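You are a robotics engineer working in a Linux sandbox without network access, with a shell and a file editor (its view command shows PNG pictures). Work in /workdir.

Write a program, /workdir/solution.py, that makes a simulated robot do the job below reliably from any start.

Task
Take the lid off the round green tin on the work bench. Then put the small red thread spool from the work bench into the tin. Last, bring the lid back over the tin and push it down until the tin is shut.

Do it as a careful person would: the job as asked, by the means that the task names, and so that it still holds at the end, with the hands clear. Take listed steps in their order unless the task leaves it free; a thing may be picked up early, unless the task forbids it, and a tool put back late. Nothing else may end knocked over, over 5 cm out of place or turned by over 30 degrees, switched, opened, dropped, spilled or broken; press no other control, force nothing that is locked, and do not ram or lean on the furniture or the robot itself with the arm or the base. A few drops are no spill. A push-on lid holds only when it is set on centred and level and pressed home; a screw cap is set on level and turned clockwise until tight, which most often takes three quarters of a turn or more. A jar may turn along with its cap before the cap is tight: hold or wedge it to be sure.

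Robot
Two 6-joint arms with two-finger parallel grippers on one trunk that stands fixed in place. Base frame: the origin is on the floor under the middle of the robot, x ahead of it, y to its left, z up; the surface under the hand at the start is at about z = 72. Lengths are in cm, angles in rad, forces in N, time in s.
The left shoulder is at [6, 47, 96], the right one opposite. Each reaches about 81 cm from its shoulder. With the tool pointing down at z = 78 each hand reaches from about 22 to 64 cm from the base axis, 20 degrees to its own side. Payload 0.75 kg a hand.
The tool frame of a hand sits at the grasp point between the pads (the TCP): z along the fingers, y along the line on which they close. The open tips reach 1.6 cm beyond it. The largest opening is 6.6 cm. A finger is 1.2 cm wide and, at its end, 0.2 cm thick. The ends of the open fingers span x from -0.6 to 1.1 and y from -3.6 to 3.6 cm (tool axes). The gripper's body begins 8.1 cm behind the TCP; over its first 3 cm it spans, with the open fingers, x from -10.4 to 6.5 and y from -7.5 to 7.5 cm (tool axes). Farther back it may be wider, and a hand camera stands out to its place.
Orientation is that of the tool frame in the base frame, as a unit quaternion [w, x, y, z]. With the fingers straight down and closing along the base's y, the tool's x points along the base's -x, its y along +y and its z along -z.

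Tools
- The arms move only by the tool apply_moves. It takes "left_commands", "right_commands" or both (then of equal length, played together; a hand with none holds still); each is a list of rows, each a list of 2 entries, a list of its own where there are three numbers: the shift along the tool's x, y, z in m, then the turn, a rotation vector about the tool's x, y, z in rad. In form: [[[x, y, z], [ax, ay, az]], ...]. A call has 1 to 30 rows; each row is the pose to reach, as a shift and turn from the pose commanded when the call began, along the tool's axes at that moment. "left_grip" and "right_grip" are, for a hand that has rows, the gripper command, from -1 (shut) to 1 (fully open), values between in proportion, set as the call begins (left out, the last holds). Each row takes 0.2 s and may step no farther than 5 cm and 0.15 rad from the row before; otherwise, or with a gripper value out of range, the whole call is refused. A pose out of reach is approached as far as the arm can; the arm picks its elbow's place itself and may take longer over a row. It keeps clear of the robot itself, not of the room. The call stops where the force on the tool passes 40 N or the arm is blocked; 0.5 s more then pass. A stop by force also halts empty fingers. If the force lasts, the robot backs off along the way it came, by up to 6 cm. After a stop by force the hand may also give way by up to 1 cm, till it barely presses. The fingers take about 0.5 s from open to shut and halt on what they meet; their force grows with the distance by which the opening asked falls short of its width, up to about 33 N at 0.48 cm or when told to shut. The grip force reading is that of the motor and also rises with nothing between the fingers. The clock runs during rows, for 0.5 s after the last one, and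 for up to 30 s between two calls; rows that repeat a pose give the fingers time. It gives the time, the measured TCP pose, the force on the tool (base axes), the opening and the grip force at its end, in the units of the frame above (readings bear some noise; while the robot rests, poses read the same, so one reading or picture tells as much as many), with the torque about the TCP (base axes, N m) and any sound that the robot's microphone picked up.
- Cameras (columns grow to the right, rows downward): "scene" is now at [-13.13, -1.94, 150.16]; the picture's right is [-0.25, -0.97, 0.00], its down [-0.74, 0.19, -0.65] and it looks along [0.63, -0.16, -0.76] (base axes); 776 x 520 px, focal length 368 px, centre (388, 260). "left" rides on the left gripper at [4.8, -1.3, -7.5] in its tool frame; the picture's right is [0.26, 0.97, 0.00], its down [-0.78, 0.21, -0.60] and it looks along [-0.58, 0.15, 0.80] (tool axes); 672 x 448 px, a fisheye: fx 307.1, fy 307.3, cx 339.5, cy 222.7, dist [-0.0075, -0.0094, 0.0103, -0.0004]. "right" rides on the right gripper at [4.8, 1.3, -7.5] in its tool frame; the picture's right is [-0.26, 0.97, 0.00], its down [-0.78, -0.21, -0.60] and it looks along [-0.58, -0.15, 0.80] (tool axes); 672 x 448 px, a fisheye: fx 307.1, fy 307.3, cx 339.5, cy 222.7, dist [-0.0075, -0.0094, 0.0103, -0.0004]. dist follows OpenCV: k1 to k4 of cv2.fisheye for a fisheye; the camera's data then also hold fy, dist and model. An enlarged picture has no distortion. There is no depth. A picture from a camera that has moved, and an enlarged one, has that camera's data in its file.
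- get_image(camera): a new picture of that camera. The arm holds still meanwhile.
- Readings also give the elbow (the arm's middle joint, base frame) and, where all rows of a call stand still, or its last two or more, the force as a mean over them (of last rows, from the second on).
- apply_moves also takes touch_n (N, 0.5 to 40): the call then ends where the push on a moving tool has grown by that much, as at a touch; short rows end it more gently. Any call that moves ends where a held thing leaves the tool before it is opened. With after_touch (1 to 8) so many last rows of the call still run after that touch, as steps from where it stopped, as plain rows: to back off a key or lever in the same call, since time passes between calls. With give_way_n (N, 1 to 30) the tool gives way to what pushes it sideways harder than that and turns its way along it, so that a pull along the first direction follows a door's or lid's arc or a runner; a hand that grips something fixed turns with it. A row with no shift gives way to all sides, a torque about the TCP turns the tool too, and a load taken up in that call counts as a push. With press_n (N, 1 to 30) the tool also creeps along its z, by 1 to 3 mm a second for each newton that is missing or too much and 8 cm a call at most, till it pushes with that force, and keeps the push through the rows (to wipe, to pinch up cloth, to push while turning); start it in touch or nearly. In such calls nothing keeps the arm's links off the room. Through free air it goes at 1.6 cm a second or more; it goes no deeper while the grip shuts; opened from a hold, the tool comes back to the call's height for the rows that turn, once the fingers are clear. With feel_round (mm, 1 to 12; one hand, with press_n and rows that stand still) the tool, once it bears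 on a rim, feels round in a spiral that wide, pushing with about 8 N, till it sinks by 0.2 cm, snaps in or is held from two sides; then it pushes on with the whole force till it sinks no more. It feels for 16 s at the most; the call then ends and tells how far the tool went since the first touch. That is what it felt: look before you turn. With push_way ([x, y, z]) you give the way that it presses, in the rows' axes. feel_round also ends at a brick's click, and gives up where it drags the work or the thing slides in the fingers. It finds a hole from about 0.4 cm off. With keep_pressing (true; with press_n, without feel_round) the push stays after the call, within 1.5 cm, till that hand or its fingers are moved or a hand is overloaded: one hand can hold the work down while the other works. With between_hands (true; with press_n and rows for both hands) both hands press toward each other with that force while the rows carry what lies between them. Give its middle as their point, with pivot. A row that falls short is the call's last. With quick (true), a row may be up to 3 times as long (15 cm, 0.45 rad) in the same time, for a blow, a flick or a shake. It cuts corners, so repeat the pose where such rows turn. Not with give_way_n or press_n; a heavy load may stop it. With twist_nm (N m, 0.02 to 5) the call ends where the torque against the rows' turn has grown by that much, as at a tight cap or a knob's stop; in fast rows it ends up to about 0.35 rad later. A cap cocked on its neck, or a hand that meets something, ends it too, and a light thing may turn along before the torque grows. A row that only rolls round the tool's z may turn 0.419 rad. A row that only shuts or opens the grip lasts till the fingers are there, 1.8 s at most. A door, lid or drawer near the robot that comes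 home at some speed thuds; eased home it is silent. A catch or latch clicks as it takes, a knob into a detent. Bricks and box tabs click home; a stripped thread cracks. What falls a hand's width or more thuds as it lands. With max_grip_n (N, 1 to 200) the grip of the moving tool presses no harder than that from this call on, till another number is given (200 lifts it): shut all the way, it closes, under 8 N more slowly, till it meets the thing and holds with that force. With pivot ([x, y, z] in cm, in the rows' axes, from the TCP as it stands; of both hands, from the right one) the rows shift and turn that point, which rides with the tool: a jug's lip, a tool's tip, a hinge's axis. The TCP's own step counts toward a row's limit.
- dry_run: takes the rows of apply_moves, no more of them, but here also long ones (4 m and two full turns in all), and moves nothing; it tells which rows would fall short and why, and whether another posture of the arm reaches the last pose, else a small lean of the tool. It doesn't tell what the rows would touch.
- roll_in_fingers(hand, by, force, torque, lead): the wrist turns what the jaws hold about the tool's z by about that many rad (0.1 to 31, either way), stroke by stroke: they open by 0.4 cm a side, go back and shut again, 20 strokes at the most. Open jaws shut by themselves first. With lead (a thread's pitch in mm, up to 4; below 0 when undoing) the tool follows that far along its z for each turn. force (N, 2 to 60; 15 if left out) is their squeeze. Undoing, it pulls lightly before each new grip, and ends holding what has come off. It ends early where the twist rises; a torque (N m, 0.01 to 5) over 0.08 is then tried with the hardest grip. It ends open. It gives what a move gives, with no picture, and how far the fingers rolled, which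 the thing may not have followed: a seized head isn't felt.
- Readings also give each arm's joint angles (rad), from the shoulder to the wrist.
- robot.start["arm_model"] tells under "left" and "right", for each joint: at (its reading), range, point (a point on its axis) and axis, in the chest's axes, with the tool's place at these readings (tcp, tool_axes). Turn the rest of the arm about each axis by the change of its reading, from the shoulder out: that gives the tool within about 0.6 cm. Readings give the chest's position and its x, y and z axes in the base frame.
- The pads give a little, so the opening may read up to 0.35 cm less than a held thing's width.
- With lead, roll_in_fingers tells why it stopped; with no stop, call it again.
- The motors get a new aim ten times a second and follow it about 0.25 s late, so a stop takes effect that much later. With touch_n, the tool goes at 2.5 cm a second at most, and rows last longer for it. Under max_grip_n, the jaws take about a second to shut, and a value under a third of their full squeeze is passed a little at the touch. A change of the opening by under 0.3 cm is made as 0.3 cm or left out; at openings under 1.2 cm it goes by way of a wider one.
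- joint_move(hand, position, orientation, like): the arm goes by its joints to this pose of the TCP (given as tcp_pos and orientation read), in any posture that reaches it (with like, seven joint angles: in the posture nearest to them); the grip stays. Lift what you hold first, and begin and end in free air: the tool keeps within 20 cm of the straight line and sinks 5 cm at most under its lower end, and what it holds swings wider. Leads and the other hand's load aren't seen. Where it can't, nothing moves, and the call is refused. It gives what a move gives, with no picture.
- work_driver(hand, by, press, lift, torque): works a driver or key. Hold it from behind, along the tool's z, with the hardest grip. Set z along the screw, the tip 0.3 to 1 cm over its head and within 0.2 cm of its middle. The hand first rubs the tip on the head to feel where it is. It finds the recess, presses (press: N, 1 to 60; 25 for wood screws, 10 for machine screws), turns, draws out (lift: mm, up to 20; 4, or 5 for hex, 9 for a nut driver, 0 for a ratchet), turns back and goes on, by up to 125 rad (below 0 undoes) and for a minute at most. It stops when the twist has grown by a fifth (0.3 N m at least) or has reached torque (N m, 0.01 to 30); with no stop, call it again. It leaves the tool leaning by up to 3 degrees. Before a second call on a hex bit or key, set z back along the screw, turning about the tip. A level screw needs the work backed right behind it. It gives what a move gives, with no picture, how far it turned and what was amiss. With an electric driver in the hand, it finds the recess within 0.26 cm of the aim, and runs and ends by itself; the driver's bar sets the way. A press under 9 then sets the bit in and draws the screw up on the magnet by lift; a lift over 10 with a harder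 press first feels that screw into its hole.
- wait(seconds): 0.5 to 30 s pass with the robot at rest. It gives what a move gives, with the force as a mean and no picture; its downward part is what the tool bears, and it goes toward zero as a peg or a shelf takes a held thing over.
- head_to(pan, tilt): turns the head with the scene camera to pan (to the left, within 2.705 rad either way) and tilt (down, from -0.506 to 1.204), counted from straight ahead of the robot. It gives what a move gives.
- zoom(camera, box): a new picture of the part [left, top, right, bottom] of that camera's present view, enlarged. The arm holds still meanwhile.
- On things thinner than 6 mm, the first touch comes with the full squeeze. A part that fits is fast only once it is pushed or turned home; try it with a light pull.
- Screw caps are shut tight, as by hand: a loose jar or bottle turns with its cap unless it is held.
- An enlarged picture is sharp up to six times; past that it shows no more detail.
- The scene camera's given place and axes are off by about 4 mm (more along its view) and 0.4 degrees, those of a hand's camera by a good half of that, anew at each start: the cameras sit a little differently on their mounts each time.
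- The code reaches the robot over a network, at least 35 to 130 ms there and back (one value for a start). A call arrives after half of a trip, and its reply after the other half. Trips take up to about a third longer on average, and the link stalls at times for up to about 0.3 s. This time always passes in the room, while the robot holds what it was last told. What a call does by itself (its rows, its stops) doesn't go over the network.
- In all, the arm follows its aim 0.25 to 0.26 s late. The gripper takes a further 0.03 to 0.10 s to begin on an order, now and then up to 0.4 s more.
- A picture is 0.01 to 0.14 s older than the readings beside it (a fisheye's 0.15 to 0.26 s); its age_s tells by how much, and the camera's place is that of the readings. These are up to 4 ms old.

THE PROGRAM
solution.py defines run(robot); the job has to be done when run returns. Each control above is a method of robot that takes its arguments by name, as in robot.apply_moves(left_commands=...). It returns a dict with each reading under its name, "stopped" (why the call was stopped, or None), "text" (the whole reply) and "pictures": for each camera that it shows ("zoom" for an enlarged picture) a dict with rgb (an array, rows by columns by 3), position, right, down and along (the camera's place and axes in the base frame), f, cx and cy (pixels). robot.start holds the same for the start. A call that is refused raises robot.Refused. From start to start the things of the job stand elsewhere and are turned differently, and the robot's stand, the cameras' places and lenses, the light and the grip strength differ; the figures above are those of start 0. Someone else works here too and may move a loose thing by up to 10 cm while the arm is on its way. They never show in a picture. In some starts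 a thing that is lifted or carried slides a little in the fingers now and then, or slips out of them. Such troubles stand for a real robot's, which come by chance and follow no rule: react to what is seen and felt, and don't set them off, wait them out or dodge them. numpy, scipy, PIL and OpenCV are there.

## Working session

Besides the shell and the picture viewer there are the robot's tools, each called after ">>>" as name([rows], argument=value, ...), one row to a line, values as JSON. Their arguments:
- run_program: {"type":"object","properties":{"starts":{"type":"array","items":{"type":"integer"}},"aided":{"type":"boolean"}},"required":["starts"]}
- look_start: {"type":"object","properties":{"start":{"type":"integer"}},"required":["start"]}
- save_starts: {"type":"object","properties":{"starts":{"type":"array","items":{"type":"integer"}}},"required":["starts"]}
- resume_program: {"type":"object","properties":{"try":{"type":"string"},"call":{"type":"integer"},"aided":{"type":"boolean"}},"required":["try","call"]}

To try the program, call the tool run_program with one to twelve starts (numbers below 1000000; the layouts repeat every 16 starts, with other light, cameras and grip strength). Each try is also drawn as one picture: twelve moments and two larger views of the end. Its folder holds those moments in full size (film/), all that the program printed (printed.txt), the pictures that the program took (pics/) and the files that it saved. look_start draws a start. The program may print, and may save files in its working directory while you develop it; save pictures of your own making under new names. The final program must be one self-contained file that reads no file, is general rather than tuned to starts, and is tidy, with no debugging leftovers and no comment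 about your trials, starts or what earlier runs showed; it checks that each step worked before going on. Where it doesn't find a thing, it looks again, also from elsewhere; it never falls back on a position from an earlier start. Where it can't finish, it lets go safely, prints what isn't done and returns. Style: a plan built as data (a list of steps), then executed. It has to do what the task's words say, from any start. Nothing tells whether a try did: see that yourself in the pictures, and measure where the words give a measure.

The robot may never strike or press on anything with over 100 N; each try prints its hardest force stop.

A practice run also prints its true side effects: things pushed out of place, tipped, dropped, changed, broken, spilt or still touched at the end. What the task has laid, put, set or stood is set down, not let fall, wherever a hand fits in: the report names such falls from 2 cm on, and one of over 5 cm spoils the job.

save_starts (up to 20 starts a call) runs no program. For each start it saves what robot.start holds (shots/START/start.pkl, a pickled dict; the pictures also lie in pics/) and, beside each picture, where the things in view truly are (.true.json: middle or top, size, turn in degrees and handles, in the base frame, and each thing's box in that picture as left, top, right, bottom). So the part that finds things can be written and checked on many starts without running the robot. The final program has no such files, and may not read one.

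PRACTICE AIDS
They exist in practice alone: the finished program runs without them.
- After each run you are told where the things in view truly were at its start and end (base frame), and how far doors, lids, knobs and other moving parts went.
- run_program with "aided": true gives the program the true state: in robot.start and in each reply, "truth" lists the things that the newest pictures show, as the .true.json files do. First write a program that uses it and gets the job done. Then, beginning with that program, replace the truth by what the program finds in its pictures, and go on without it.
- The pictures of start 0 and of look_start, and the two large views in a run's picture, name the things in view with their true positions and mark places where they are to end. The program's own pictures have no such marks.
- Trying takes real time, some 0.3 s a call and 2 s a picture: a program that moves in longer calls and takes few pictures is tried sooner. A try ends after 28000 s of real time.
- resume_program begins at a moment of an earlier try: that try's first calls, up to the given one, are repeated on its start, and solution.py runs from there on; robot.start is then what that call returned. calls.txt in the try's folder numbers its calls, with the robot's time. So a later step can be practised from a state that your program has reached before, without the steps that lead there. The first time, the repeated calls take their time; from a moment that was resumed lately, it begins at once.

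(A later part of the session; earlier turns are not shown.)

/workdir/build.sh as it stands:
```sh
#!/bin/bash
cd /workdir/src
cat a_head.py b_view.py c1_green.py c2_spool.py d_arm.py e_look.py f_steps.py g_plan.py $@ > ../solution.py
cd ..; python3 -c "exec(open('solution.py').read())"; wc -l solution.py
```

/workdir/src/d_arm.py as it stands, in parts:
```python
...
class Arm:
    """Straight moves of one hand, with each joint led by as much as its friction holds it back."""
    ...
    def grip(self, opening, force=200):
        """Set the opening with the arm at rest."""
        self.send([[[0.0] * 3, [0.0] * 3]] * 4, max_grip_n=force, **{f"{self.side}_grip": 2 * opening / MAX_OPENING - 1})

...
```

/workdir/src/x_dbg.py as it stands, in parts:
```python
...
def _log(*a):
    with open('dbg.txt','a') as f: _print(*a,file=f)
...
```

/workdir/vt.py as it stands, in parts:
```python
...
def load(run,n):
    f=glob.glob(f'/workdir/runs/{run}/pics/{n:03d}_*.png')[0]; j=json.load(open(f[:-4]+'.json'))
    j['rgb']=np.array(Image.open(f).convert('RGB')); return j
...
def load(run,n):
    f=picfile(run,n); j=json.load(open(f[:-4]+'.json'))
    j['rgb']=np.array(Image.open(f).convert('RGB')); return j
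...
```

>>> run_program(starts=[46,47,48,49,50,51,52,53], aided=true)

```text
start 46: the program ran to its end; ended at 160 s after 120 calls; force stops 0; side effects: none; picture: runs/019_start46/film.png
truly, at the start (base frame, cm): biscuit tin middle [46.5, -7.9, 76.2], turned -84.0 degrees; thread spool middle [46.0, 16.6, 74.1], turned 153.0 degrees; lid middle [46.5, -7.9, 80.8], turned -84.0 degrees; long wound shuttle middle [58.5, 16.5, 72.7], turned -82.0 degrees
truly, at the end (base frame, cm): biscuit tin middle [46.4, -8.0, 76.2], turned -84.0 degrees; thread spool middle [46.6, -7.4, 74.5], turned 120.0 degrees; lid middle [46.4, -8.0, 80.8], turned -83.0 degrees
truly, parts that move: kitchen scale tare button slides from 0 (shut) to 2 (open) mm: -0 at the start, -0 to -0 on the way, -0 at the end; top left pedestal drawer slides from 0 (shut) to 425 (open) mm: 0 at the start, 0 to 0 on the way, 0 at the end; top right pedestal drawer slides from 0 (shut) to 425 (open) mm: 0 at the start, 0 to 0 on the way, 0 at the end; second right pedestal drawer slides from 0 (shut) to 425 (open) mm: 0 at the start, 0 to 0 on the way, 0 at the end; second left pedestal drawer slides from 0 (shut) to 425 (open) mm: 0 at the start, 0 to 0 on the way, 0 at the end
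Done: the spool is in the tin and the tin is shut.

start 47: the program ran to its end; ended at 122 s after 96 calls; force stops 0; side effects: none; picture: runs/019_start47/film.png
truly, at the start (base frame, cm): biscuit tin middle [38.6, -4.3, 76.2], turned -89.0 degrees; thread spool middle [29.2, 20.4, 74.1], turned 28.0 degrees; lid middle [38.6, -4.3, 80.8], turned -89.0 degrees; kitchen scale tare button middle [53.6, -27.4, 73.9], slid to -0.0 (shut 0.0, open 0.2); long wound shuttle middle [52.5, 19.1, 72.7], turned -87.0 degrees; kitchen scale middle [62.0, -21.7, 72.9], turned -89.0 degrees; weaving comb middle [60.7, 16.6, 72.5], turned -96.0 degrees
truly, at the end (base frame, cm): biscuit tin middle [38.6, -4.3, 76.2], turned -88.0 degrees; thread spool middle [38.6, -3.5, 74.5], turned 17.0 degrees; kitchen scale tare button middle [53.6, -27.4, 73.9], slid to -0.0 (shut 0.0, open 0.2); lid middle [38.6, -4.3, 80.8], turned -88.0 degrees; threading hook middle [59.5, 39.2, 72.4], turned -77.0 degrees; long wound shuttle middle [52.5, 19.1, 72.7], turned -87.0 degrees
truly, parts that move: kitchen scale tare button slides from 0 (shut) to 2 (open) mm: -0 at the start, -0 to -0 on the way, -0 at the end
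Done: the spool is in the tin and the tin is shut.

start 48: the program ran to its end; ended at 131 s after 96 calls; force stops 0; side effects: none; picture: runs/019_start48/film.png
truly, at the start (base frame, cm): biscuit tin middle [38.2, 0.7, 76.2], turned -90.0 degrees; thread spool middle [46.4, 23.2, 74.1], turned 87.0 degrees; lid middle [38.2, 0.7, 80.8], turned -90.0 degrees; long wound shuttle middle [52.5, 23.8, 72.7], turned -88.0 degrees; kitchen scale tare button middle [52.7, -22.7, 73.9], slid to -0.0 (shut 0.0, open 0.2); weaving comb middle [60.7, 21.1, 72.5], turned -97.0 degrees; kitchen scale middle [61.3, -17.1, 72.9], turned -90.0 degrees; pick-up stick middle [68.2, 25.3, 72.2], turned -92.0 degrees; threading hook middle [59.9, 43.7, 72.4], turned -78.0 degrees
truly, at the end (base frame, cm): biscuit tin middle [38.4, 1.0, 76.2], turned -90.0 degrees; thread spool middle [37.3, 1.7, 74.5], turned 63.0 degrees; kitchen scale tare button middle [52.7, -22.7, 73.9], slid to -0.0 (shut 0.0, open 0.2); long wound shuttle middle [52.5, 23.8, 72.7], turned -88.0 degrees; threading hook middle [59.9, 43.7, 72.4], turned -78.0 degrees
truly, parts that move: kitchen scale tare button slides from 0 (shut) to 2 (open) mm: -0 at the start, -0 to -0 on the way, -0 at the end
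Done: the spool is in the tin and the tin is shut.

start 49: the program ran to its end; ended at 161 s after 117 calls; force stops 0; side effects: none; picture: runs/019_start49/film.png
truly, at the start (base frame, cm): biscuit tin middle [46.4, -10.2, 76.2], turned -83.0 degrees; thread spool middle [46.2, 10.1, 74.1], turned 159.0 degrees; lid middle [46.4, -10.2, 80.8], turned -83.0 degrees
truly, at the end (base frame, cm): biscuit tin middle [46.4, -10.3, 76.2], turned -83.0 degrees; thread spool middle [46.0, -10.5, 74.5], turned 127.0 degrees; lid middle [46.4, -10.3, 80.8], turned -82.0 degrees
truly, parts that move: kitchen scale tare button slides from 0 (shut) to 2 (open) mm: -0 at the start, -0 to -0 on the way, -0 at the end; top left pedestal drawer slides from 0 (shut) to 425 (open) mm: 0 at the start, 0 to 0 on the way, 0 at the end; top right pedestal drawer slides from 0 (shut) to 425 (open) mm: 0 at the start, 0 to 0 on the way, 0 at the end; second right pedestal drawer slides from 0 (shut) to 425 (open) mm: 0 at the start, 0 to 0 on the way, 0 at the end; second left pedestal drawer slides from 0 (shut) to 425 (open) mm: 0 at the start, 0 to 0 on the way, 0 at the end
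Done: the spool is in the tin and the tin is shut.

start 50: the program ran to its end; ended at 119 s after 95 calls; force stops 0; side effects: none; picture: runs/019_start50/film.png
truly, at the start (base frame, cm): biscuit tin middle [39.5, -7.7, 76.2], turned -94.0 degrees; thread spool middle [27.9, 10.6, 74.1], turned -32.0 degrees; lid middle [39.5, -7.7, 80.8], turned -94.0 degrees; long wound shuttle middle [55.5, 14.4, 72.7], turned -92.0 degrees; kitchen scale tare button middle [52.3, -32.0, 73.9], slid to -0.0 (shut 0.0, open 0.2); weaving comb middle [63.4, 11.1, 72.5], turned -101.0 degrees
truly, at the end (base frame, cm): biscuit tin middle [39.7, -7.4, 76.2], turned -94.0 degrees; thread spool middle [39.5, -8.1, 74.5], turned -55.0 degrees; kitchen scale tare button middle [52.3, -32.0, 73.9], slid to -0.0 (shut 0.0, open 0.2); lid middle [39.7, -7.4, 80.8], turned -93.0 degrees
truly, parts that move: kitchen scale tare button slides from 0 (shut) to 2 (open) mm: -0 at the start, -0 to -0 on the way, -0 at the end; top left pedestal drawer slides from 0 (shut) to 425 (open) mm: 0 at the start, 0 to 0 on the way, 0 at the end; second left pedestal drawer slides from 0 (shut) to 425 (open) mm: 0 at the start, 0 to 0 on the way, 0 at the end
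Done: the spool is in the tin and the tin is shut.

start 51: the program ran to its end; ended at 128 s after 98 calls; force stops 0; side effects: none; picture: runs/019_start51/film.png
truly, at the start (base frame, cm): biscuit tin middle [43.5, -0.8, 76.2], turned -84.0 degrees; thread spool middle [45.8, 16.1, 74.1], turned 55.0 degrees; lid middle [43.5, -0.8, 80.8], turned -84.0 degrees; kitchen scale tare button middle [60.4, -22.6, 73.9], slid to -0.0 (shut 0.0, open 0.2); long wound shuttle middle [55.3, 23.6, 72.7], turned -82.0 degrees; kitchen scale middle [68.4, -16.1, 72.9], turned -84.0 degrees
truly, at the end (base frame, cm): biscuit tin middle [43.5, -0.5, 76.2], turned -84.0 degrees; thread spool middle [42.6, 0.4, 74.5], turned 32.0 degrees; long wound shuttle middle [55.3, 23.6, 72.7], turned -82.0 degrees
truly, parts that move: kitchen scale tare button slides from 0 (shut) to 2 (open) mm: -0 at the start, -0 to -0 on the way, -0 at the end; top left pedestal drawer slides from 0 (shut) to 425 (open) mm: 0 at the start, 0 to 0 on the way, 0 at the end; second left pedestal drawer slides from 0 (shut) to 425 (open) mm: 0 at the start, 0 to 0 on the way, 0 at the end; top right pedestal drawer slides from 0 (shut) to 425 (open) mm: 0 at the start, 0 to 0 on the way, 0 at the end; second right pedestal drawer slides from 0 (shut) to 425 (open) mm: 0 at the start, 0 to 0 on the way, 0 at the end
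Done: the spool is in the tin and the tin is shut.

start 52: the program ran to its end; ended at 121 s after 98 calls; force stops 0; side effects: none; picture: runs/019_start52/film.png
truly, at the start (base frame, cm): biscuit tin middle [40.8, -3.4, 76.2], turned -85.0 degrees; thread spool middle [38.0, 33.0, 74.1], turned 18.0 degrees; lid middle [40.8, -3.4, 80.8], turned -85.0 degrees; long wound shuttle middle [53.4, 20.7, 72.7], turned -84.0 degrees; kitchen scale tare button middle [57.1, -25.7, 73.9], slid to -0.0 (shut 0.0, open 0.2); weaving comb middle [61.8, 18.7, 72.5], turned -92.0 degrees; threading hook middle [59.3, 41.1, 72.4], turned -73.0 degrees; kitchen scale middle [65.2, -19.5, 72.9], turned -85.0 degrees; pick-up stick middle [69.0, 23.4, 72.2], turned -87.0 degrees
truly, at the end (base frame, cm): biscuit tin middle [40.7, -3.7, 76.2], turned -85.0 degrees; thread spool middle [40.3, -3.4, 74.5], turned -14.0 degrees; kitchen scale tare button middle [57.1, -25.7, 73.9], slid to -0.0 (shut 0.0, open 0.2); long wound shuttle middle [53.4, 20.7, 72.7], turned -84.0 degrees; lid middle [40.7, -3.7, 80.8], turned -84.0 degrees; threading hook middle [59.3, 41.1, 72.4], turned -73.0 degrees
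truly, parts that move: kitchen scale tare button slides from 0 (shut) to 2 (open) mm: -0 at the start, -0 to -0 on the way, -0 at the end; top left pedestal drawer slides from 0 (shut) to 425 (open) mm: 0 at the start, 0 to 0 on the way, 0 at the end; top right pedestal drawer slides from 0 (shut) to 425 (open) mm: 0 at the start, 0 to 0 on the way, 0 at the end; second right pedestal drawer slides from 0 (shut) to 425 (open) mm: 0 at the start, 0 to 0 on the way, 0 at the end
Done: the spool is in the tin and the tin is shut.

start 53: the program ran to its end; ended at 118 s after 94 calls; force stops 0; side effects: none; picture: runs/019_start53/film.png
truly, at the start (base frame, cm): biscuit tin middle [40.8, -3.9, 76.2], turned -87.0 degrees; thread spool middle [46.3, 19.4, 74.1], turned 44.0 degrees; lid middle [40.8, -3.9, 80.8], turned -87.0 degrees; long wound shuttle middle [53.9, 19.9, 72.7], turned -85.0 degrees; weaving comb middle [62.2, 17.7, 72.5], turned -94.0 degrees; kitchen scale tare button middle [56.5, -26.5, 73.9], slid to -0.0 (shut 0.0, open 0.2); pick-up stick middle [69.5, 22.2, 72.2], turned -89.0 degrees; threading hook middle [60.3, 40.2, 72.4], turned -75.0 degrees
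truly, at the end (base frame, cm): biscuit tin middle [40.9, -3.8, 76.2], turned -87.0 degrees; thread spool middle [40.0, -3.1, 74.5], turned 24.0 degrees; kitchen scale tare button middle [56.5, -26.5, 73.9], slid to -0.0 (shut 0.0, open 0.2); lid middle [40.9, -3.8, 80.8], turned -86.0 degrees; threading hook middle [60.3, 40.2, 72.4], turned -75.0 degrees; long wound shuttle middle [53.9, 19.9, 72.7], turned -85.0 degrees
truly, parts that move: kitchen scale tare button slides from 0 (shut) to 2 (open) mm: -0 at the start, -0 to -0 on the way, -0 at the end; top left pedestal drawer slides from 0 (shut) to 425 (open) mm: 0 at the start, 0 to 0 on the way, 0 at the end; top right pedestal drawer slides from 0 (shut) to 425 (open) mm: 0 at the start, 0 to 0 on the way, 0 at the end; second right pedestal drawer slides from 0 (shut) to 425 (open) mm: 0 at the start, 0 to 0 on the way, 0 at the end
Done: the spool is in the tin and the tin is shut.
```

```bash
cd /workdir && for s in 46 47 48 49 50 51 52 53; do echo "#### $s hooks: $(sed -n '/-- ease_lid_on/,/== push/p' runs/019_start$s/dbg.txt | grep -c find_lid)"; awk '/heard: snap/{f=1} f' runs/019_start$s/dbg.txt | grep -v '^  \*\|^==\|!!' | sed 's/ S\[.*//; s/ e \[[^]]*\]//' | cut -c1-170; done
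```

```text
#### 46 hooks: 0
    110 nudge r t 145.9 p [46.72 -7.76 83.43] F [-12 -11  10] ld [ 0 33  0  6 -9  0] o 1.99 heard: snap L[46.4  -8.   79.12]/0 T[46.4 -8.  72. ]/0
    111 nudge r t 147.1 p [46.72 -7.77 83.43] F [-14 -12  10] ld [ 0 44  2  7  5  0] o 1.99 L[46.4  -8.   79.12]/0 T[46.4 -8.  72. ]/0
    112 grip r t 149.5 p [46.7  -7.77 83.44] F [-2 -3 -2] ld [ 0 44  2  7  5  0] o 4.6 L[46.4  -8.   79.12]/0 T[46.4 -8.  72. ]/0
    113 press r t 150.7 p [46.62 -7.86 82.56] F [ 2  2 14] ld [0 0 0 0 0 0] o 4.6 L[46.4  -8.   79.12]/0 T[46.4 -8.  72. ]/0
    114 press r t 151.9 p [46.69 -7.81 82.55] F [-2 -3 21] ld [0 0 0 0 0 0] o 4.6 L[46.4  -8.   79.12]/0 T[46.4 -8.  72. ]/0
    115 move r t 153.6 p [46.19 -8.17 85.86] F [-2 -2 -9] ld [  0 -28  -8   0   6   1] o 4.6 L[46.4  -8.   79.12]/0 T[46.4 -8.  72. ]/0
    116 move r t 154.7 p [46.08 -8.34 88.4 ] F [-2  0 -9] ld [  0 -23  -8   0   5   0] o 4.6 L[46.4  -8.   79.12]/0 T[46.4 -8.  72. ]/0
    117 move r t 158.9 p [ 29.72 -38.18 105.33] F [11  5  3] ld [ 3 -6 -1 -4  6  2] o 4.6 L[46.4  -8.   79.12]/0 T[46.4 -8.  72. ]/0
#### 47 hooks: 0
    86 nudge r t 108.3 p [39.06 -4.39 82.95] F [-16 -21   6] ld [ 0 26  5 -5 -7  0] o 1.98 heard: snap L[38.6  -4.3  79.22]/0 T[38.6 -4.3 72.1]/0
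    87 nudge r t 109.4 p [39.06 -4.39 82.87] F [-16 -22   8] ld [  0  28   6  -1 -12   0] o 1.98 L[38.6  -4.3  79.12]/0 T[38.6 -4.3 72. ]/0
    88 nudge r t 110.6 p [39.06 -4.39 82.88] F [-10 -16  14] ld [ 0 41 10  2  0 -2] o 1.98 L[38.6  -4.3  79.12]/0 T[38.6 -4.3 72. ]/0
    89 grip r t 113.0 p [39.04 -4.44 82.88] F [-10 -14  -1] ld [ 0 41 10  2  0 -2] o 4.6 L[38.6  -4.3  79.12]/0 T[38.6 -4.3 72. ]/0
    90 press r t 114.2 p [39.03 -4.47 82.55] F [-2 -6 20] ld [0 0 0 0 0 0] o 4.58 L[38.6  -4.3  79.12]/0 T[38.6 -4.3 72. ]/0
    91 move r t 115.7 p [38.76 -4.77 86.13] F [-1 -2 -8] ld [  0 -28  -8   0   6  -5] o 4.6 L[38.6  -4.3  79.12]/0 T[38.6 -4.3 72. ]/0
    92 move r t 117.0 p [38.68 -4.83 88.58] F [ 0  0 -8] ld [ -1 -21  -8   0   6   0] o 4.6 L[38.6  -4.3  79.12]/0 T[38.6 -4.3 72. ]/0
    93 move r t 121.2 p [ 29.6  -38.03 105.36] F [10  5  4] ld [ 2 -6 -1 -4  6  2] o 4.6 L[38.6  -4.3  79.12]/0 T[38.6 -4.3 72. ]/0
#### 48 hooks: 0
    86 nudge r t 117.0 p [38.88  0.73 83.47] F [-4 -4 10] ld [  0  28   7  -5 -11   0] o 1.98 heard: snap L[38.4   0.9  79.12]/0 T[38.4  0.9 72. ]/0
    87 nudge r t 118.3 p [38.91  0.75 83.47] F [-12 -16  11] ld [ 0 43  9 -5  5  0] o 1.98 L[38.4   1.   79.12]/0 T[38.4  1.  72. ]/0
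    88 grip r t 120.0 p [38.61  0.73 82.86] F [-13 -17   7] ld [ 0 43  9 -5  5  0] o 4.56 L[38.4   1.   79.12]/0 T[38.4  1.  72. ]/0
    89 press r t 121.2 p [38.62  0.74 82.85] F [-12 -12  14] ld [0 0 0 0 0 0] o 4.56 L[38.4   1.   79.12]/0 T[38.4  1.  72. ]/0
    90 press r t 122.5 p [38.65  0.77 82.85] F [-11 -12  20] ld [0 0 0 0 0 0] o 4.56 L[38.4   1.   79.12]/0 T[38.4  1.  72. ]/0
    91 move r t 124.0 p [38.56  0.15 85.74] F [-1 -1 -8] ld [  2 -28  -8   0   6   6] o 4.6 L[38.4   1.   79.12]/0 T[38.4  1.  72. ]/0
    92 move r t 125.3 p [38.6 -0.  88.4] F [-2 -1 -8] ld [  0 -22  -8   1   6   3] o 4.6 L[38.4   1.   79.12]/0 T[38.4  1.  72. ]/0
    93 move r t 130.0 p [ 29.92 -38.31 105.33] F [11  5  4] ld [ 5 -8  1 -4  6  5] o 4.6 L[38.4   1.   79.12]/0 T[38.4  1.  72. ]/0
#### 49 hooks: 0
    107 nudge r t 147.0 p [46.82 -9.72 83.27] F [-20 -17   8] ld [ 0 31  0  0 -7  0] o 1.97 heard: snap L[ 46.3  -10.3   79.12]/0 T[ 46.3 -10.3  72. ]/0
    108 nudge r t 148.2 p [46.83 -9.71 83.26] F [-15 -15  12] ld [ 0 41 10  1 -2  0] o 1.97 L[ 46.3  -10.3   79.12]/0 T[ 46.3 -10.3  72. ]/0
    109 grip r t 150.6 p [46.81 -9.72 83.27] F [-5 -3 -1] ld [ 0 41 10  1 -2  0] o 4.57 L[ 46.3  -10.3   79.12]/0 T[ 46.3 -10.3  72. ]/0
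    110 press r t 151.8 p [46.76 -9.78 82.54] F [-12 -12  13] ld [0 0 0 0 0 0] o 4.56 L[ 46.3  -10.3   79.12]/0 T[ 46.3 -10.3  72. ]/0
    111 press r t 153.1 p [46.78 -9.76 82.53] F [-11 -11  19] ld [0 0 0 0 0 0] o 4.56 L[ 46.4  -10.3   79.12]/0 T[ 46.4 -10.3  72. ]/0
    112 move r t 154.8 p [ 46.46 -10.12  85.96] F [-2 -2 -8] ld [  0 -28  -8   2   6   1] o 4.57 L[ 46.4  -10.3   79.12]/0 T[ 46.4 -10.3  72. ]/0
    113 move r t 156.1 p [ 46.48 -10.11  88.51] F [-1 -1 -9] ld [  0 -26  -4  -1   3   0] o 4.57 L[ 46.4  -10.3   79.12]/0 T[ 46.4 -10.3  72. ]/0
    114 move r t 160.1 p [ 29.68 -38.22 105.3 ] F [12  6  5] ld [ 2 -7  0 -4  6  1] o 4.57 L[ 46.4  -10.3   79.12]/0 T[ 46.4 -10.3  72. ]/0
#### 50 hooks: 0
    86 nudge r t 108.5 p [40.77 -7.24 82.8 ] F [-4 -4 10] ld [ 0 31  0  5 -5  0] o 1.98 heard: snap L[39.7  -7.5  79.12]/0 T[39.7 -7.5 72. ]/0
    87 nudge r t 109.7 p [40.79 -7.23 82.81] F [-2 -3 14] ld [ 0 43  4  6  5  0] o 1.98 L[39.7  -7.4  79.12]/0 T[39.7 -7.4 72. ]/0
    88 grip r t 111.2 p [41.18 -7.63 82.61] F [-1 -4 14] ld [ 0 43  4  6  5  0] o 4.52 L[39.7  -7.4  79.12]/0 T[39.7 -7.4 72. ]/0
    89 press r t 112.4 p [41.19 -7.62 82.61] F [ 2 -4 20] ld [0 0 0 0 0 0] o 4.52 L[39.7  -7.4  79.12]/0 T[39.7 -7.4 72. ]/0
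    90 move r t 113.8 p [40.61 -7.9  86.09] F [ 0 -2 -8] ld [ -1 -28  -8  -2   6  -3] o 4.59 L[39.7  -7.4  79.12]/0 T[39.7 -7.4 72. ]/0
    91 move r t 114.9 p [40.41 -7.82 88.55] F [ 0 -2 -8] ld [ -1 -23  -7  -3   5  -4] o 4.59 L[39.7  -7.4  79.12]/0 T[39.7 -7.4 72. ]/0
    92 move r t 118.9 p [ 29.64 -37.81 105.2 ] F [10  5  3] ld [-1 -9 -2 -4  6  1] o 4.59 L[39.7  -7.4  79.12]/0 T[39.7 -7.4 72. ]/0
#### 51 hooks: 0
    88 nudge r t 113.7 p [43.67 -1.01 83.15] F [-13 -14   9] ld [ -2  30   6   7 -11  -3] o 1.98 heard: snap L[43.4  -0.6  79.12]/0 T[43.4 -0.6 72. ]/0
    89 nudge r t 114.9 p [43.67 -1.01 83.15] F [-14 -17  10] ld [ 0 41  6  2  5 -2] o 1.98 L[43.5  -0.5  79.12]/0 T[43.5 -0.5 72. ]/0
    90 grip r t 117.3 p [43.63 -0.98 83.14] F [3 4 0] ld [ 0 41  6  2  5 -2] o 4.57 L[43.5  -0.5  79.12]/0 T[43.5 -0.5 72. ]/0
    91 press r t 118.5 p [43.66 -1.04 82.55] F [-2 -3 14] ld [0 0 0 0 0 0] o 4.57 L[43.5  -0.5  79.12]/0 T[43.5 -0.5 72. ]/0
    92 press r t 119.7 p [43.79 -0.88 82.55] F [-1 -1 17] ld [0 0 0 0 0 0] o 4.57 L[43.5  -0.5  79.12]/0 T[43.5 -0.5 72. ]/0
    93 move r t 121.3 p [43.36 -1.38 85.54] F [-2 -2 -8] ld [  0 -28  -8   0   4  -1] o 4.57 L[43.5  -0.5  79.12]/0 T[43.5 -0.5 72. ]/0
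    94 move r t 122.4 p [43.26 -1.5  88.53] F [-2 -2 -9] ld [  0 -20  -8   0   6   0] o 4.57 L[43.5  -0.5  79.12]/0 T[43.5 -0.5 72. ]/0
    95 move r t 127.0 p [ 29.75 -38.27 105.44] F [9 5 3] ld [ 5 -5 -1 -4  6  5] o 4.57 L[43.5  -0.5  79.12]/0 T[43.5 -0.5 72. ]/0
#### 52 hooks: 1
    91 grip r t 112.7 p [41.79 -3.48 82.69] F [-12 -18  11] ld [ 0 41 10 -6 -5  0] o 4.51 heard: snap L[40.7  -3.7  79.12]/0 T[40.7 -3.7 72. ]/0
    92 press r t 113.9 p [41.8  -3.46 82.68] F [ 7  3 18] ld [0 0 0 0 0 0] o 4.51 L[40.7  -3.7  79.12]/0 T[40.7 -3.7 72. ]/0
    93 move r t 115.2 p [40.97 -3.64 85.7 ] F [-2 -4 -8] ld [ -3 -28  -8  -4   6   2] o 4.58 L[40.7  -3.7  79.12]/0 T[40.7 -3.7 72. ]/0
    94 move r t 116.4 p [40.84 -3.52 88.7 ] F [-4 -4 -8] ld [ -2 -27   1   0   0   2] o 4.58 L[40.7  -3.7  79.12]/0 T[40.7 -3.7 72. ]/0
    95 move r t 120.8 p [ 29.86 -38.16 105.25] F [11  5  5] ld [  4 -11   2  -4   6   6] o 4.58 L[40.7  -3.7  79.12]/0 T[40.7 -3.7 72. ]/0
#### 53 hooks: 0
    84 nudge r t 105.2 p [41.5  -3.36 82.99] F [-17 -22   9] ld [  0  32   2   8 -14   0] o 2.0 heard: snap L[40.8  -3.9  79.12]/0 T[40.8 -3.9 72. ]/0
    85 nudge r t 106.3 p [41.52 -3.34 82.98] F [-17 -22  13] ld [ 2 42  7  8 -6  0] o 2.0 L[40.9  -3.9  79.12]/0 T[40.9 -3.9 72. ]/0
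    86 grip r t 107.9 p [41.73 -3.64 82.5 ] F [-11 -17   9] ld [ 2 42  7  8 -6  0] o 4.55 L[40.8  -3.8  79.12]/0 T[40.8 -3.8 72. ]/0
    87 press r t 109.0 p [41.74 -3.62 82.49] F [ -7 -12  15] ld [0 0 0 0 0 0] o 4.55 L[40.8  -3.8  79.12]/0 T[40.8 -3.8 72. ]/0
    88 press r t 110.2 p [41.77 -3.56 82.49] F [-10 -14  22] ld [0 0 0 0 0 0] o 4.55 L[40.9  -3.8  79.12]/0 T[40.9 -3.8 72. ]/0
    89 move r t 111.7 p [41.27 -3.68 85.72] F [-2 -2 -8] ld [ -2 -28  -8   3   6  -6] o 4.6 L[40.9  -3.8  79.12]/0 T[40.9 -3.8 72. ]/0
    90 move r t 112.9 p [41.07 -3.75 88.45] F [-1 -3 -9] ld [ -1 -20  -8   0   6  -5] o 4.6 L[40.9  -3.8  79.12]/0 T[40.9 -3.8 72. ]/0
    91 move r t 117.2 p [ 29.84 -38.08 105.36] F [11  5  4] ld [  5 -10   2  -4   6   6] o 4.6 L[40.9  -3.8  79.12]/0 T[40.9 -3.8 72. ]/0
```

```bash
cd /workdir && cat > src/y_drop.py <<'EOF'

_play2=Arm.play
_cnt={'n':0,'done':False}
def play2(self,start,path,pressing):
    if self.load is not None and self.load.name=='spool' and not _cnt['done']:
        _cnt['n']+=1
        when=2+int(abs(self.chain.tcp0[0])*100)%3
        if _cnt['n']==when:
            _cnt['done']=True; _log('FORCED DROP',when)
            self.grip(4.0); self.grip(0.0)
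    return _play2(self,start,path,pressing)
Arm.play=play2
EOF
./build.sh x_dbg.py y_drop.py
```

```text
1361 solution.py
```

>>> run_program(starts=[54,55,56,57,58,59,60,61], aided=true)

```text
start 54: the program ran to its end; ended at 141 s after 110 calls; force stops 0; side effects: spool red was dropped, not set down; thread spool was let fall 8 cm into its place; picture: runs/020_start54/film.png
truly, at the start (base frame, cm): biscuit tin middle [39.5, -7.4, 76.2], turned -87.0 degrees; thread spool middle [35.7, 19.2, 74.1], turned 26.0 degrees; lid middle [39.5, -7.4, 80.8], turned -87.0 degrees; kitchen scale tare button middle [55.0, -30.2, 73.9], slid to -0.0 (shut 0.0, open 0.2); long wound shuttle middle [52.9, 16.3, 72.7], turned -86.0 degrees; kitchen scale middle [63.4, -24.3, 72.9], turned -87.0 degrees
truly, at the end (base frame, cm): biscuit tin middle [39.6, -7.4, 76.2], turned -87.0 degrees; thread spool middle [41.2, -3.7, 73.8], turned -43.0 degrees; lid middle [39.6, -7.4, 80.8], turned -87.0 degrees; kitchen scale tare button middle [55.0, -30.2, 73.9], slid to -0.0 (shut 0.0, open 0.2); threading hook middle [59.4, 36.5, 72.4], turned -75.0 degrees
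truly, parts that move: kitchen scale tare button slides from 0 (shut) to 2 (open) mm: -0 at the start, -0 to -0 on the way, -0 at the end; top right pedestal drawer slides from 0 (shut) to 425 (open) mm: 0 at the start, 0 to 0 on the way, 0 at the end
Trying to put the spool into the tin: the spool slipped out of the fingers.
Trying to shut the tin: the lid slipped out of the fingers.
Done: the spool is in the tin and the tin is shut.

start 55: the program ran to its end; ended at 297 s after 188 calls; force stops 0; side effects: spool red was dropped, not set down; thread spool was let fall 10 cm into its place; picture: runs/020_start55/film.png
truly, at the start (base frame, cm): biscuit tin middle [46.4, -7.1, 76.2], turned -91.0 degrees; thread spool middle [36.6, 19.6, 74.1], turned 5.0 degrees; lid middle [46.4, -7.1, 80.8], turned -91.0 degrees; long wound shuttle middle [61.4, 15.6, 72.7], turned -90.0 degrees; kitchen scale tare button middle [60.2, -30.9, 73.9], slid to -0.0 (shut 0.0, open 0.2)
truly, at the end (base frame, cm): biscuit tin middle [46.0, -7.2, 76.2], turned -91.0 degrees; thread spool middle [37.4, 25.7, 73.4], turned -30.0 degrees; lid middle [45.8, -30.7, 73.7], turned -111.0 degrees; kitchen scale tare button middle [60.2, -30.9, 73.9], slid to -0.0 (shut 0.0, open 0.2)
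truly, parts that move: kitchen scale tare button slides from 0 (shut) to 2 (open) mm: -0 at the start, -0 to -0 on the way, -0 at the end; top left pedestal drawer slides from 0 (shut) to 425 (open) mm: 0 at the start, 0 to 0 on the way, 0 at the end; second left pedestal drawer slides from 0 (shut) to 425 (open) mm: 0 at the start, 0 to 0 on the way, 0 at the end; top right pedestal drawer slides from 0 (shut) to 425 (open) mm: 0 at the start, 0 to 0 on the way, 0 at the end; second right pedestal drawer slides from 0 (shut) to 425 (open) mm: 0 at the start, 0 to 0 on the way, 0 at the end
Trying to put the spool into the tin: the spool slipped out of the fingers.
Trying to put the spool into the tin: the fingers missed the spool.
Trying to put the spool into the tin: the fingers missed the spool.
Trying to put the spool into the tin: the fingers missed the spool.
Trying to put the spool into the tin: the fingers missed the spool.
Trying to put the spool into the tin: the fingers missed the spool.
Trying to put the spool into the tin: the fingers missed the spool.
Trying to put the spool into the tin: the fingers missed the spool.
Not done: put the spool into the tin; shut the tin; see that the spool has stayed inside.

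start 56: the program ran to its end; ended at 746 s after 506 calls; force stops 0; side effects: spool red on the floor; spool red was dropped, not set down; thread spool was let fall 71 cm into its place; picture: runs/020_start56/film.png
truly, at the start (base frame, cm): biscuit tin middle [41.9, -11.7, 76.2], turned -92.0 degrees; thread spool middle [34.6, 12.2, 74.1], turned -22.0 degrees; lid middle [41.9, -11.7, 80.8], turned -92.0 degrees; long wound shuttle middle [57.3, 10.7, 72.7], turned -91.0 degrees; kitchen scale tare button middle [55.3, -35.8, 73.9], slid to -0.0 (shut 0.0, open 0.2)
truly, at the end (base frame, cm): biscuit tin middle [41.7, -11.6, 76.2], turned -92.0 degrees; thread spool middle [18.6, 18.6, 1.4], turned 57.0 degrees; lid middle [40.1, -36.0, 73.7], turned -117.0 degrees; kitchen scale tare button middle [55.3, -35.8, 73.9], slid to -0.0 (shut 0.0, open 0.2)
truly, parts that move: kitchen scale tare button slides from 0 (shut) to 2 (open) mm: -0 at the start, -0 to -0 on the way, -0 at the end; top left pedestal drawer slides from 0 (shut) to 425 (open) mm: 0 at the start, 0 to 0 on the way, 0 at the end; top right pedestal drawer slides from 0 (shut) to 425 (open) mm: 0 at the start, 0 to 0 on the way, 0 at the end
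Trying to put the spool into the tin: the spool slipped out of the fingers.
Checking on the step to put the spool into the tin: the spool is nowhere to be seen.
Trying to put the spool into the tin: the spool is nowhere to be seen.
Checking on the step to put the spool into the tin: the spool is nowhere to be seen.
Trying to put the spool into the tin: the spool is nowhere to be seen.
Checking on the step to put the spool into the tin: the spool is nowhere to be seen.
Trying to put the spool into the tin: the spool is nowhere to be seen.
Checking on the step to put the spool into the tin: the spool is nowhere to be seen.
Trying to put the spool into the tin: the spool is nowhere to be seen.
Checking on the step to put the spool into the tin: the spool is nowhere to be seen.
Trying to put the spool into the tin: the spool is nowhere to be seen.
Checking on the step to put the spool into the tin: the spool is nowhere to be seen.
Trying to put the spool into the tin: the spool is nowhere to be seen.
Checking on the step to put the spool into the tin: the spool is nowhere to be seen.
Trying to put the spool into the tin: the spool is nowhere to be seen.
Checking on the step to put the spool into the tin: the spool is nowhere to be seen.
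Not done: put the spool into the tin; shut the tin; see that the spool has stayed inside.

start 57: the program ran to its end; ended at 714 s after 505 calls; force stops 0; side effects: spool red on the floor; spool red was dropped, not set down; thread spool was let fall 13 cm into its place; picture: runs/020_start57/film.png
truly, at the start (base frame, cm): biscuit tin middle [40.9, -0.8, 76.2], turned -87.0 degrees; thread spool middle [29.8, 16.5, 74.1], turned 155.0 degrees; lid middle [40.9, -0.8, 80.8], turned -87.0 degrees; kitchen scale tare button middle [56.4, -23.6, 73.9], slid to -0.0 (shut 0.0, open 0.2); kitchen scale middle [64.8, -17.7, 72.9], turned -87.0 degrees
truly, at the end (base frame, cm): biscuit tin middle [40.7, -1.0, 76.2], turned -87.0 degrees; thread spool middle [21.4, 22.9, 1.4], turned 32.0 degrees; lid middle [41.0, -24.7, 73.7], turned -106.0 degrees; long wound shuttle middle [54.3, 22.8, 72.7], turned -86.0 degrees; kitchen scale tare button middle [56.4, -23.6, 73.9], slid to -0.0 (shut 0.0, open 0.2)
truly, parts that move: kitchen scale tare button slides from 0 (shut) to 2 (open) mm: -0 at the start, -0 to -0 on the way, -0 at the end; top left pedestal drawer slides from 0 (shut) to 425 (open) mm: 0 at the start, 0 to 0 on the way, 0 at the end; top right pedestal drawer slides from 0 (shut) to 425 (open) mm: 0 at the start, 0 to 0 on the way, 0 at the end; second right pedestal drawer slides from 0 (shut) to 425 (open) mm: 0 at the start, 0 to 0 on the way, 0 at the end
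Trying to put the spool into the tin: the spool slipped out of the fingers.
Checking on the step to put the spool into the tin: the spool is nowhere to be seen.
Trying to put the spool into the tin: the spool is nowhere to be seen.
Checking on the step to put the spool into the tin: the spool is nowhere to be seen.
Trying to put the spool into the tin: the spool is nowhere to be seen.
Checking on the step to put the spool into the tin: the spool is nowhere to be seen.
Trying to put the spool into the tin: the spool is nowhere to be seen.
Checking on the step to put the spool into the tin: the spool is nowhere to be seen.
Trying to put the spool into the tin: the spool is nowhere to be seen.
Checking on the step to put the spool into the tin: the spool is nowhere to be seen.
Trying to put the spool into the tin: the spool is nowhere to be seen.
Checking on the step to put the spool into the tin: the spool is nowhere to be seen.
Trying to put the spool into the tin: the spool is nowhere to be seen.
Checking on the step to put the spool into the tin: the spool is nowhere to be seen.
Trying to put the spool into the tin: the spool is nowhere to be seen.
Checking on the step to put the spool into the tin: the spool is nowhere to be seen.
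Not done: put the spool into the tin; shut the tin; see that the spool has stayed inside.

start 58: the program ran to its end; ended at 281 s after 179 calls; force stops 0; side effects: none; picture: runs/020_start58/film.png
truly, at the start (base frame, cm): biscuit tin middle [45.5, -10.1, 76.2], turned -89.0 degrees; thread spool middle [35.8, 15.0, 74.1], turned -117.0 degrees; lid middle [45.5, -10.1, 80.8], turned -89.0 degrees; long wound shuttle middle [59.4, 13.2, 72.7], turned -87.0 degrees; weaving comb middle [67.6, 10.7, 72.5], turned -96.0 degrees
truly, at the end (base frame, cm): biscuit tin middle [45.2, -10.2, 76.2], turned -89.0 degrees; thread spool middle [39.4, 7.6, 73.4], turned -21.0 degrees; lid middle [43.8, -34.9, 73.7], turned -114.0 degrees; kitchen scale tare button middle [60.4, -33.3, 73.9], slid to -0.0 (shut 0.0, open 0.2)
truly, parts that move: kitchen scale tare button slides from 0 (shut) to 2 (open) mm: -0 at the start, -0 to -0 on the way, -0 at the end; top left pedestal drawer slides from 0 (shut) to 425 (open) mm: 0 at the start, 0 to 0 on the way, 0 at the end; second left pedestal drawer slides from 0 (shut) to 425 (open) mm: 0 at the start, 0 to 0 on the way, 0 at the end; top right pedestal drawer slides from 0 (shut) to 425 (open) mm: 0 at the start, 0 to 0 on the way, 0 at the end; second right pedestal drawer slides from 0 (shut) to 425 (open) mm: 0 at the start, 0 to 0 on the way, 0 at the end
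Trying to put the spool into the tin: the spool slipped out of the fingers.
Trying to put the spool into the tin: the fingers missed the spool.
Trying to put the spool into the tin: the fingers missed the spool.
Trying to put the spool into the tin: the fingers missed the spool.
Trying to put the spool into the tin: the fingers missed the spool.
Trying to put the spool into the tin: the fingers missed the spool.
Trying to put the spool into the tin: the fingers missed the spool.
Trying to put the spool into the tin: the fingers missed the spool.
Not done: put the spool into the tin; shut the tin; see that the spool has stayed inside.

start 59: the program ran to its end; ended at 126 s after 100 calls; force stops 0; side effects: spool red was dropped, not set down; thread spool was let fall 9 cm into its place; picture: runs/020_start59/film.png
truly, at the start (base frame, cm): biscuit tin middle [37.1, -1.8, 76.2], turned -90.0 degrees; thread spool middle [30.0, 12.1, 74.1], turned 120.0 degrees; lid middle [37.1, -1.8, 80.8], turned -90.0 degrees; kitchen scale tare button middle [51.6, -25.2, 73.9], slid to -0.0 (shut 0.0, open 0.2); kitchen scale middle [60.2, -19.7, 72.9], turned -90.0 degrees; long wound shuttle middle [51.4, 21.3, 72.7], turned -88.0 degrees
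truly, at the end (base frame, cm): biscuit tin middle [37.2, -1.9, 76.2], turned -90.0 degrees; thread spool middle [36.4, -0.8, 73.8], turned 119.0 degrees; kitchen scale tare button middle [51.6, -25.2, 73.9], slid to -0.0 (shut 0.0, open 0.2); long wound shuttle middle [51.4, 21.3, 72.7], turned -88.0 degrees; threading hook middle [58.8, 41.2, 72.4], turned -78.0 degrees; lid middle [37.2, -1.9, 80.8], turned -88.0 degrees
truly, parts that move: kitchen scale tare button slides from 0 (shut) to 2 (open) mm: -0 at the start, -0 to -0 on the way, -0 at the end
Trying to put the spool into the tin: the spool slipped out of the fingers.
Done: the spool is in the tin and the tin is shut.

start 60: the program ran to its end; ended at 234 s after 143 calls; force stops 0; side effects: none; picture: runs/020_start60/film.png
truly, at the start (base frame, cm): biscuit tin middle [41.6, -6.5, 76.2], turned -94.0 degrees; thread spool middle [44.8, 22.0, 74.1], turned -17.0 degrees; lid middle [41.6, -6.5, 80.8], turned -94.0 degrees; kitchen scale tare button middle [54.2, -31.0, 73.9], slid to -0.0 (shut 0.0, open 0.2); long wound shuttle middle [57.8, 15.3, 72.7], turned -93.0 degrees
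truly, at the end (base frame, cm): biscuit tin middle [41.6, -6.7, 76.2], turned -94.0 degrees; thread spool middle [36.1, 5.1, 73.4], turned 17.0 degrees; lid middle [38.7, -47.8, 73.7], turned -118.0 degrees; kitchen scale tare button middle [54.2, -31.0, 73.9], slid to -0.0 (shut 0.0, open 0.2)
truly, parts that move: kitchen scale tare button slides from 0 (shut) to 2 (open) mm: -0 at the start, -0 to -0 on the way, -0 at the end; top left pedestal drawer slides from 0 (shut) to 425 (open) mm: 0 at the start, 0 to 0 on the way, 0 at the end; second left pedestal drawer slides from 0 (shut) to 425 (open) mm: 0 at the start, 0 to 0 on the way, 0 at the end
Trying to take the lid off the tin: the lid slipped out of the fingers.
Trying to put the spool into the tin: the spool slipped out of the fingers.
Trying to put the spool into the tin: the hand's camera does not show the spool.
Trying to put the spool into the tin: the hand's camera does not show the spool.
Trying to put the spool into the tin: the hand's camera does not show the spool.
Trying to put the spool into the tin: the hand's camera does not show the spool.
Trying to put the spool into the tin: the hand's camera does not show the spool.
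Trying to put the spool into the tin: the hand's camera does not show the spool.
Trying to put the spool into the tin: the hand's camera does not show the spool.
Not done: put the spool into the tin; shut the tin; see that the spool has stayed inside.

start 61: the program ran to its end; ended at 120 s after 93 calls; force stops 0; side effects: none; picture: runs/020_start61/film.png
truly, at the start (base frame, cm): biscuit tin middle [40.1, -6.5, 76.2], turned -95.0 degrees; thread spool middle [42.6, 9.5, 74.1], turned -115.0 degrees; lid middle [40.1, -6.5, 80.8], turned -95.0 degrees; kitchen scale tare button middle [52.5, -31.1, 73.9], slid to -0.0 (shut 0.0, open 0.2); long wound shuttle middle [56.4, 15.3, 72.7], turned -93.0 degrees; kitchen scale middle [61.6, -26.3, 72.9], turned -95.0 degrees
truly, at the end (base frame, cm): biscuit tin middle [40.1, -6.4, 76.2], turned -95.0 degrees; thread spool middle [37.5, -12.8, 73.8], turned 112.0 degrees; kitchen scale tare button middle [52.5, -31.1, 73.9], slid to -0.0 (shut 0.0, open 0.2); lid middle [40.1, -6.4, 80.8], turned -95.0 degrees
truly, parts that move: kitchen scale tare button slides from 0 (shut) to 2 (open) mm: -0 at the start, -0 to -0 on the way, -0 at the end; top left pedestal drawer slides from 0 (shut) to 425 (open) mm: 0 at the start, 0 to 0 on the way, 0 at the end
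Trying to put the spool into the tin: the spool slipped out of the fingers.
Done: the spool is in the tin and the tin is shut.
```

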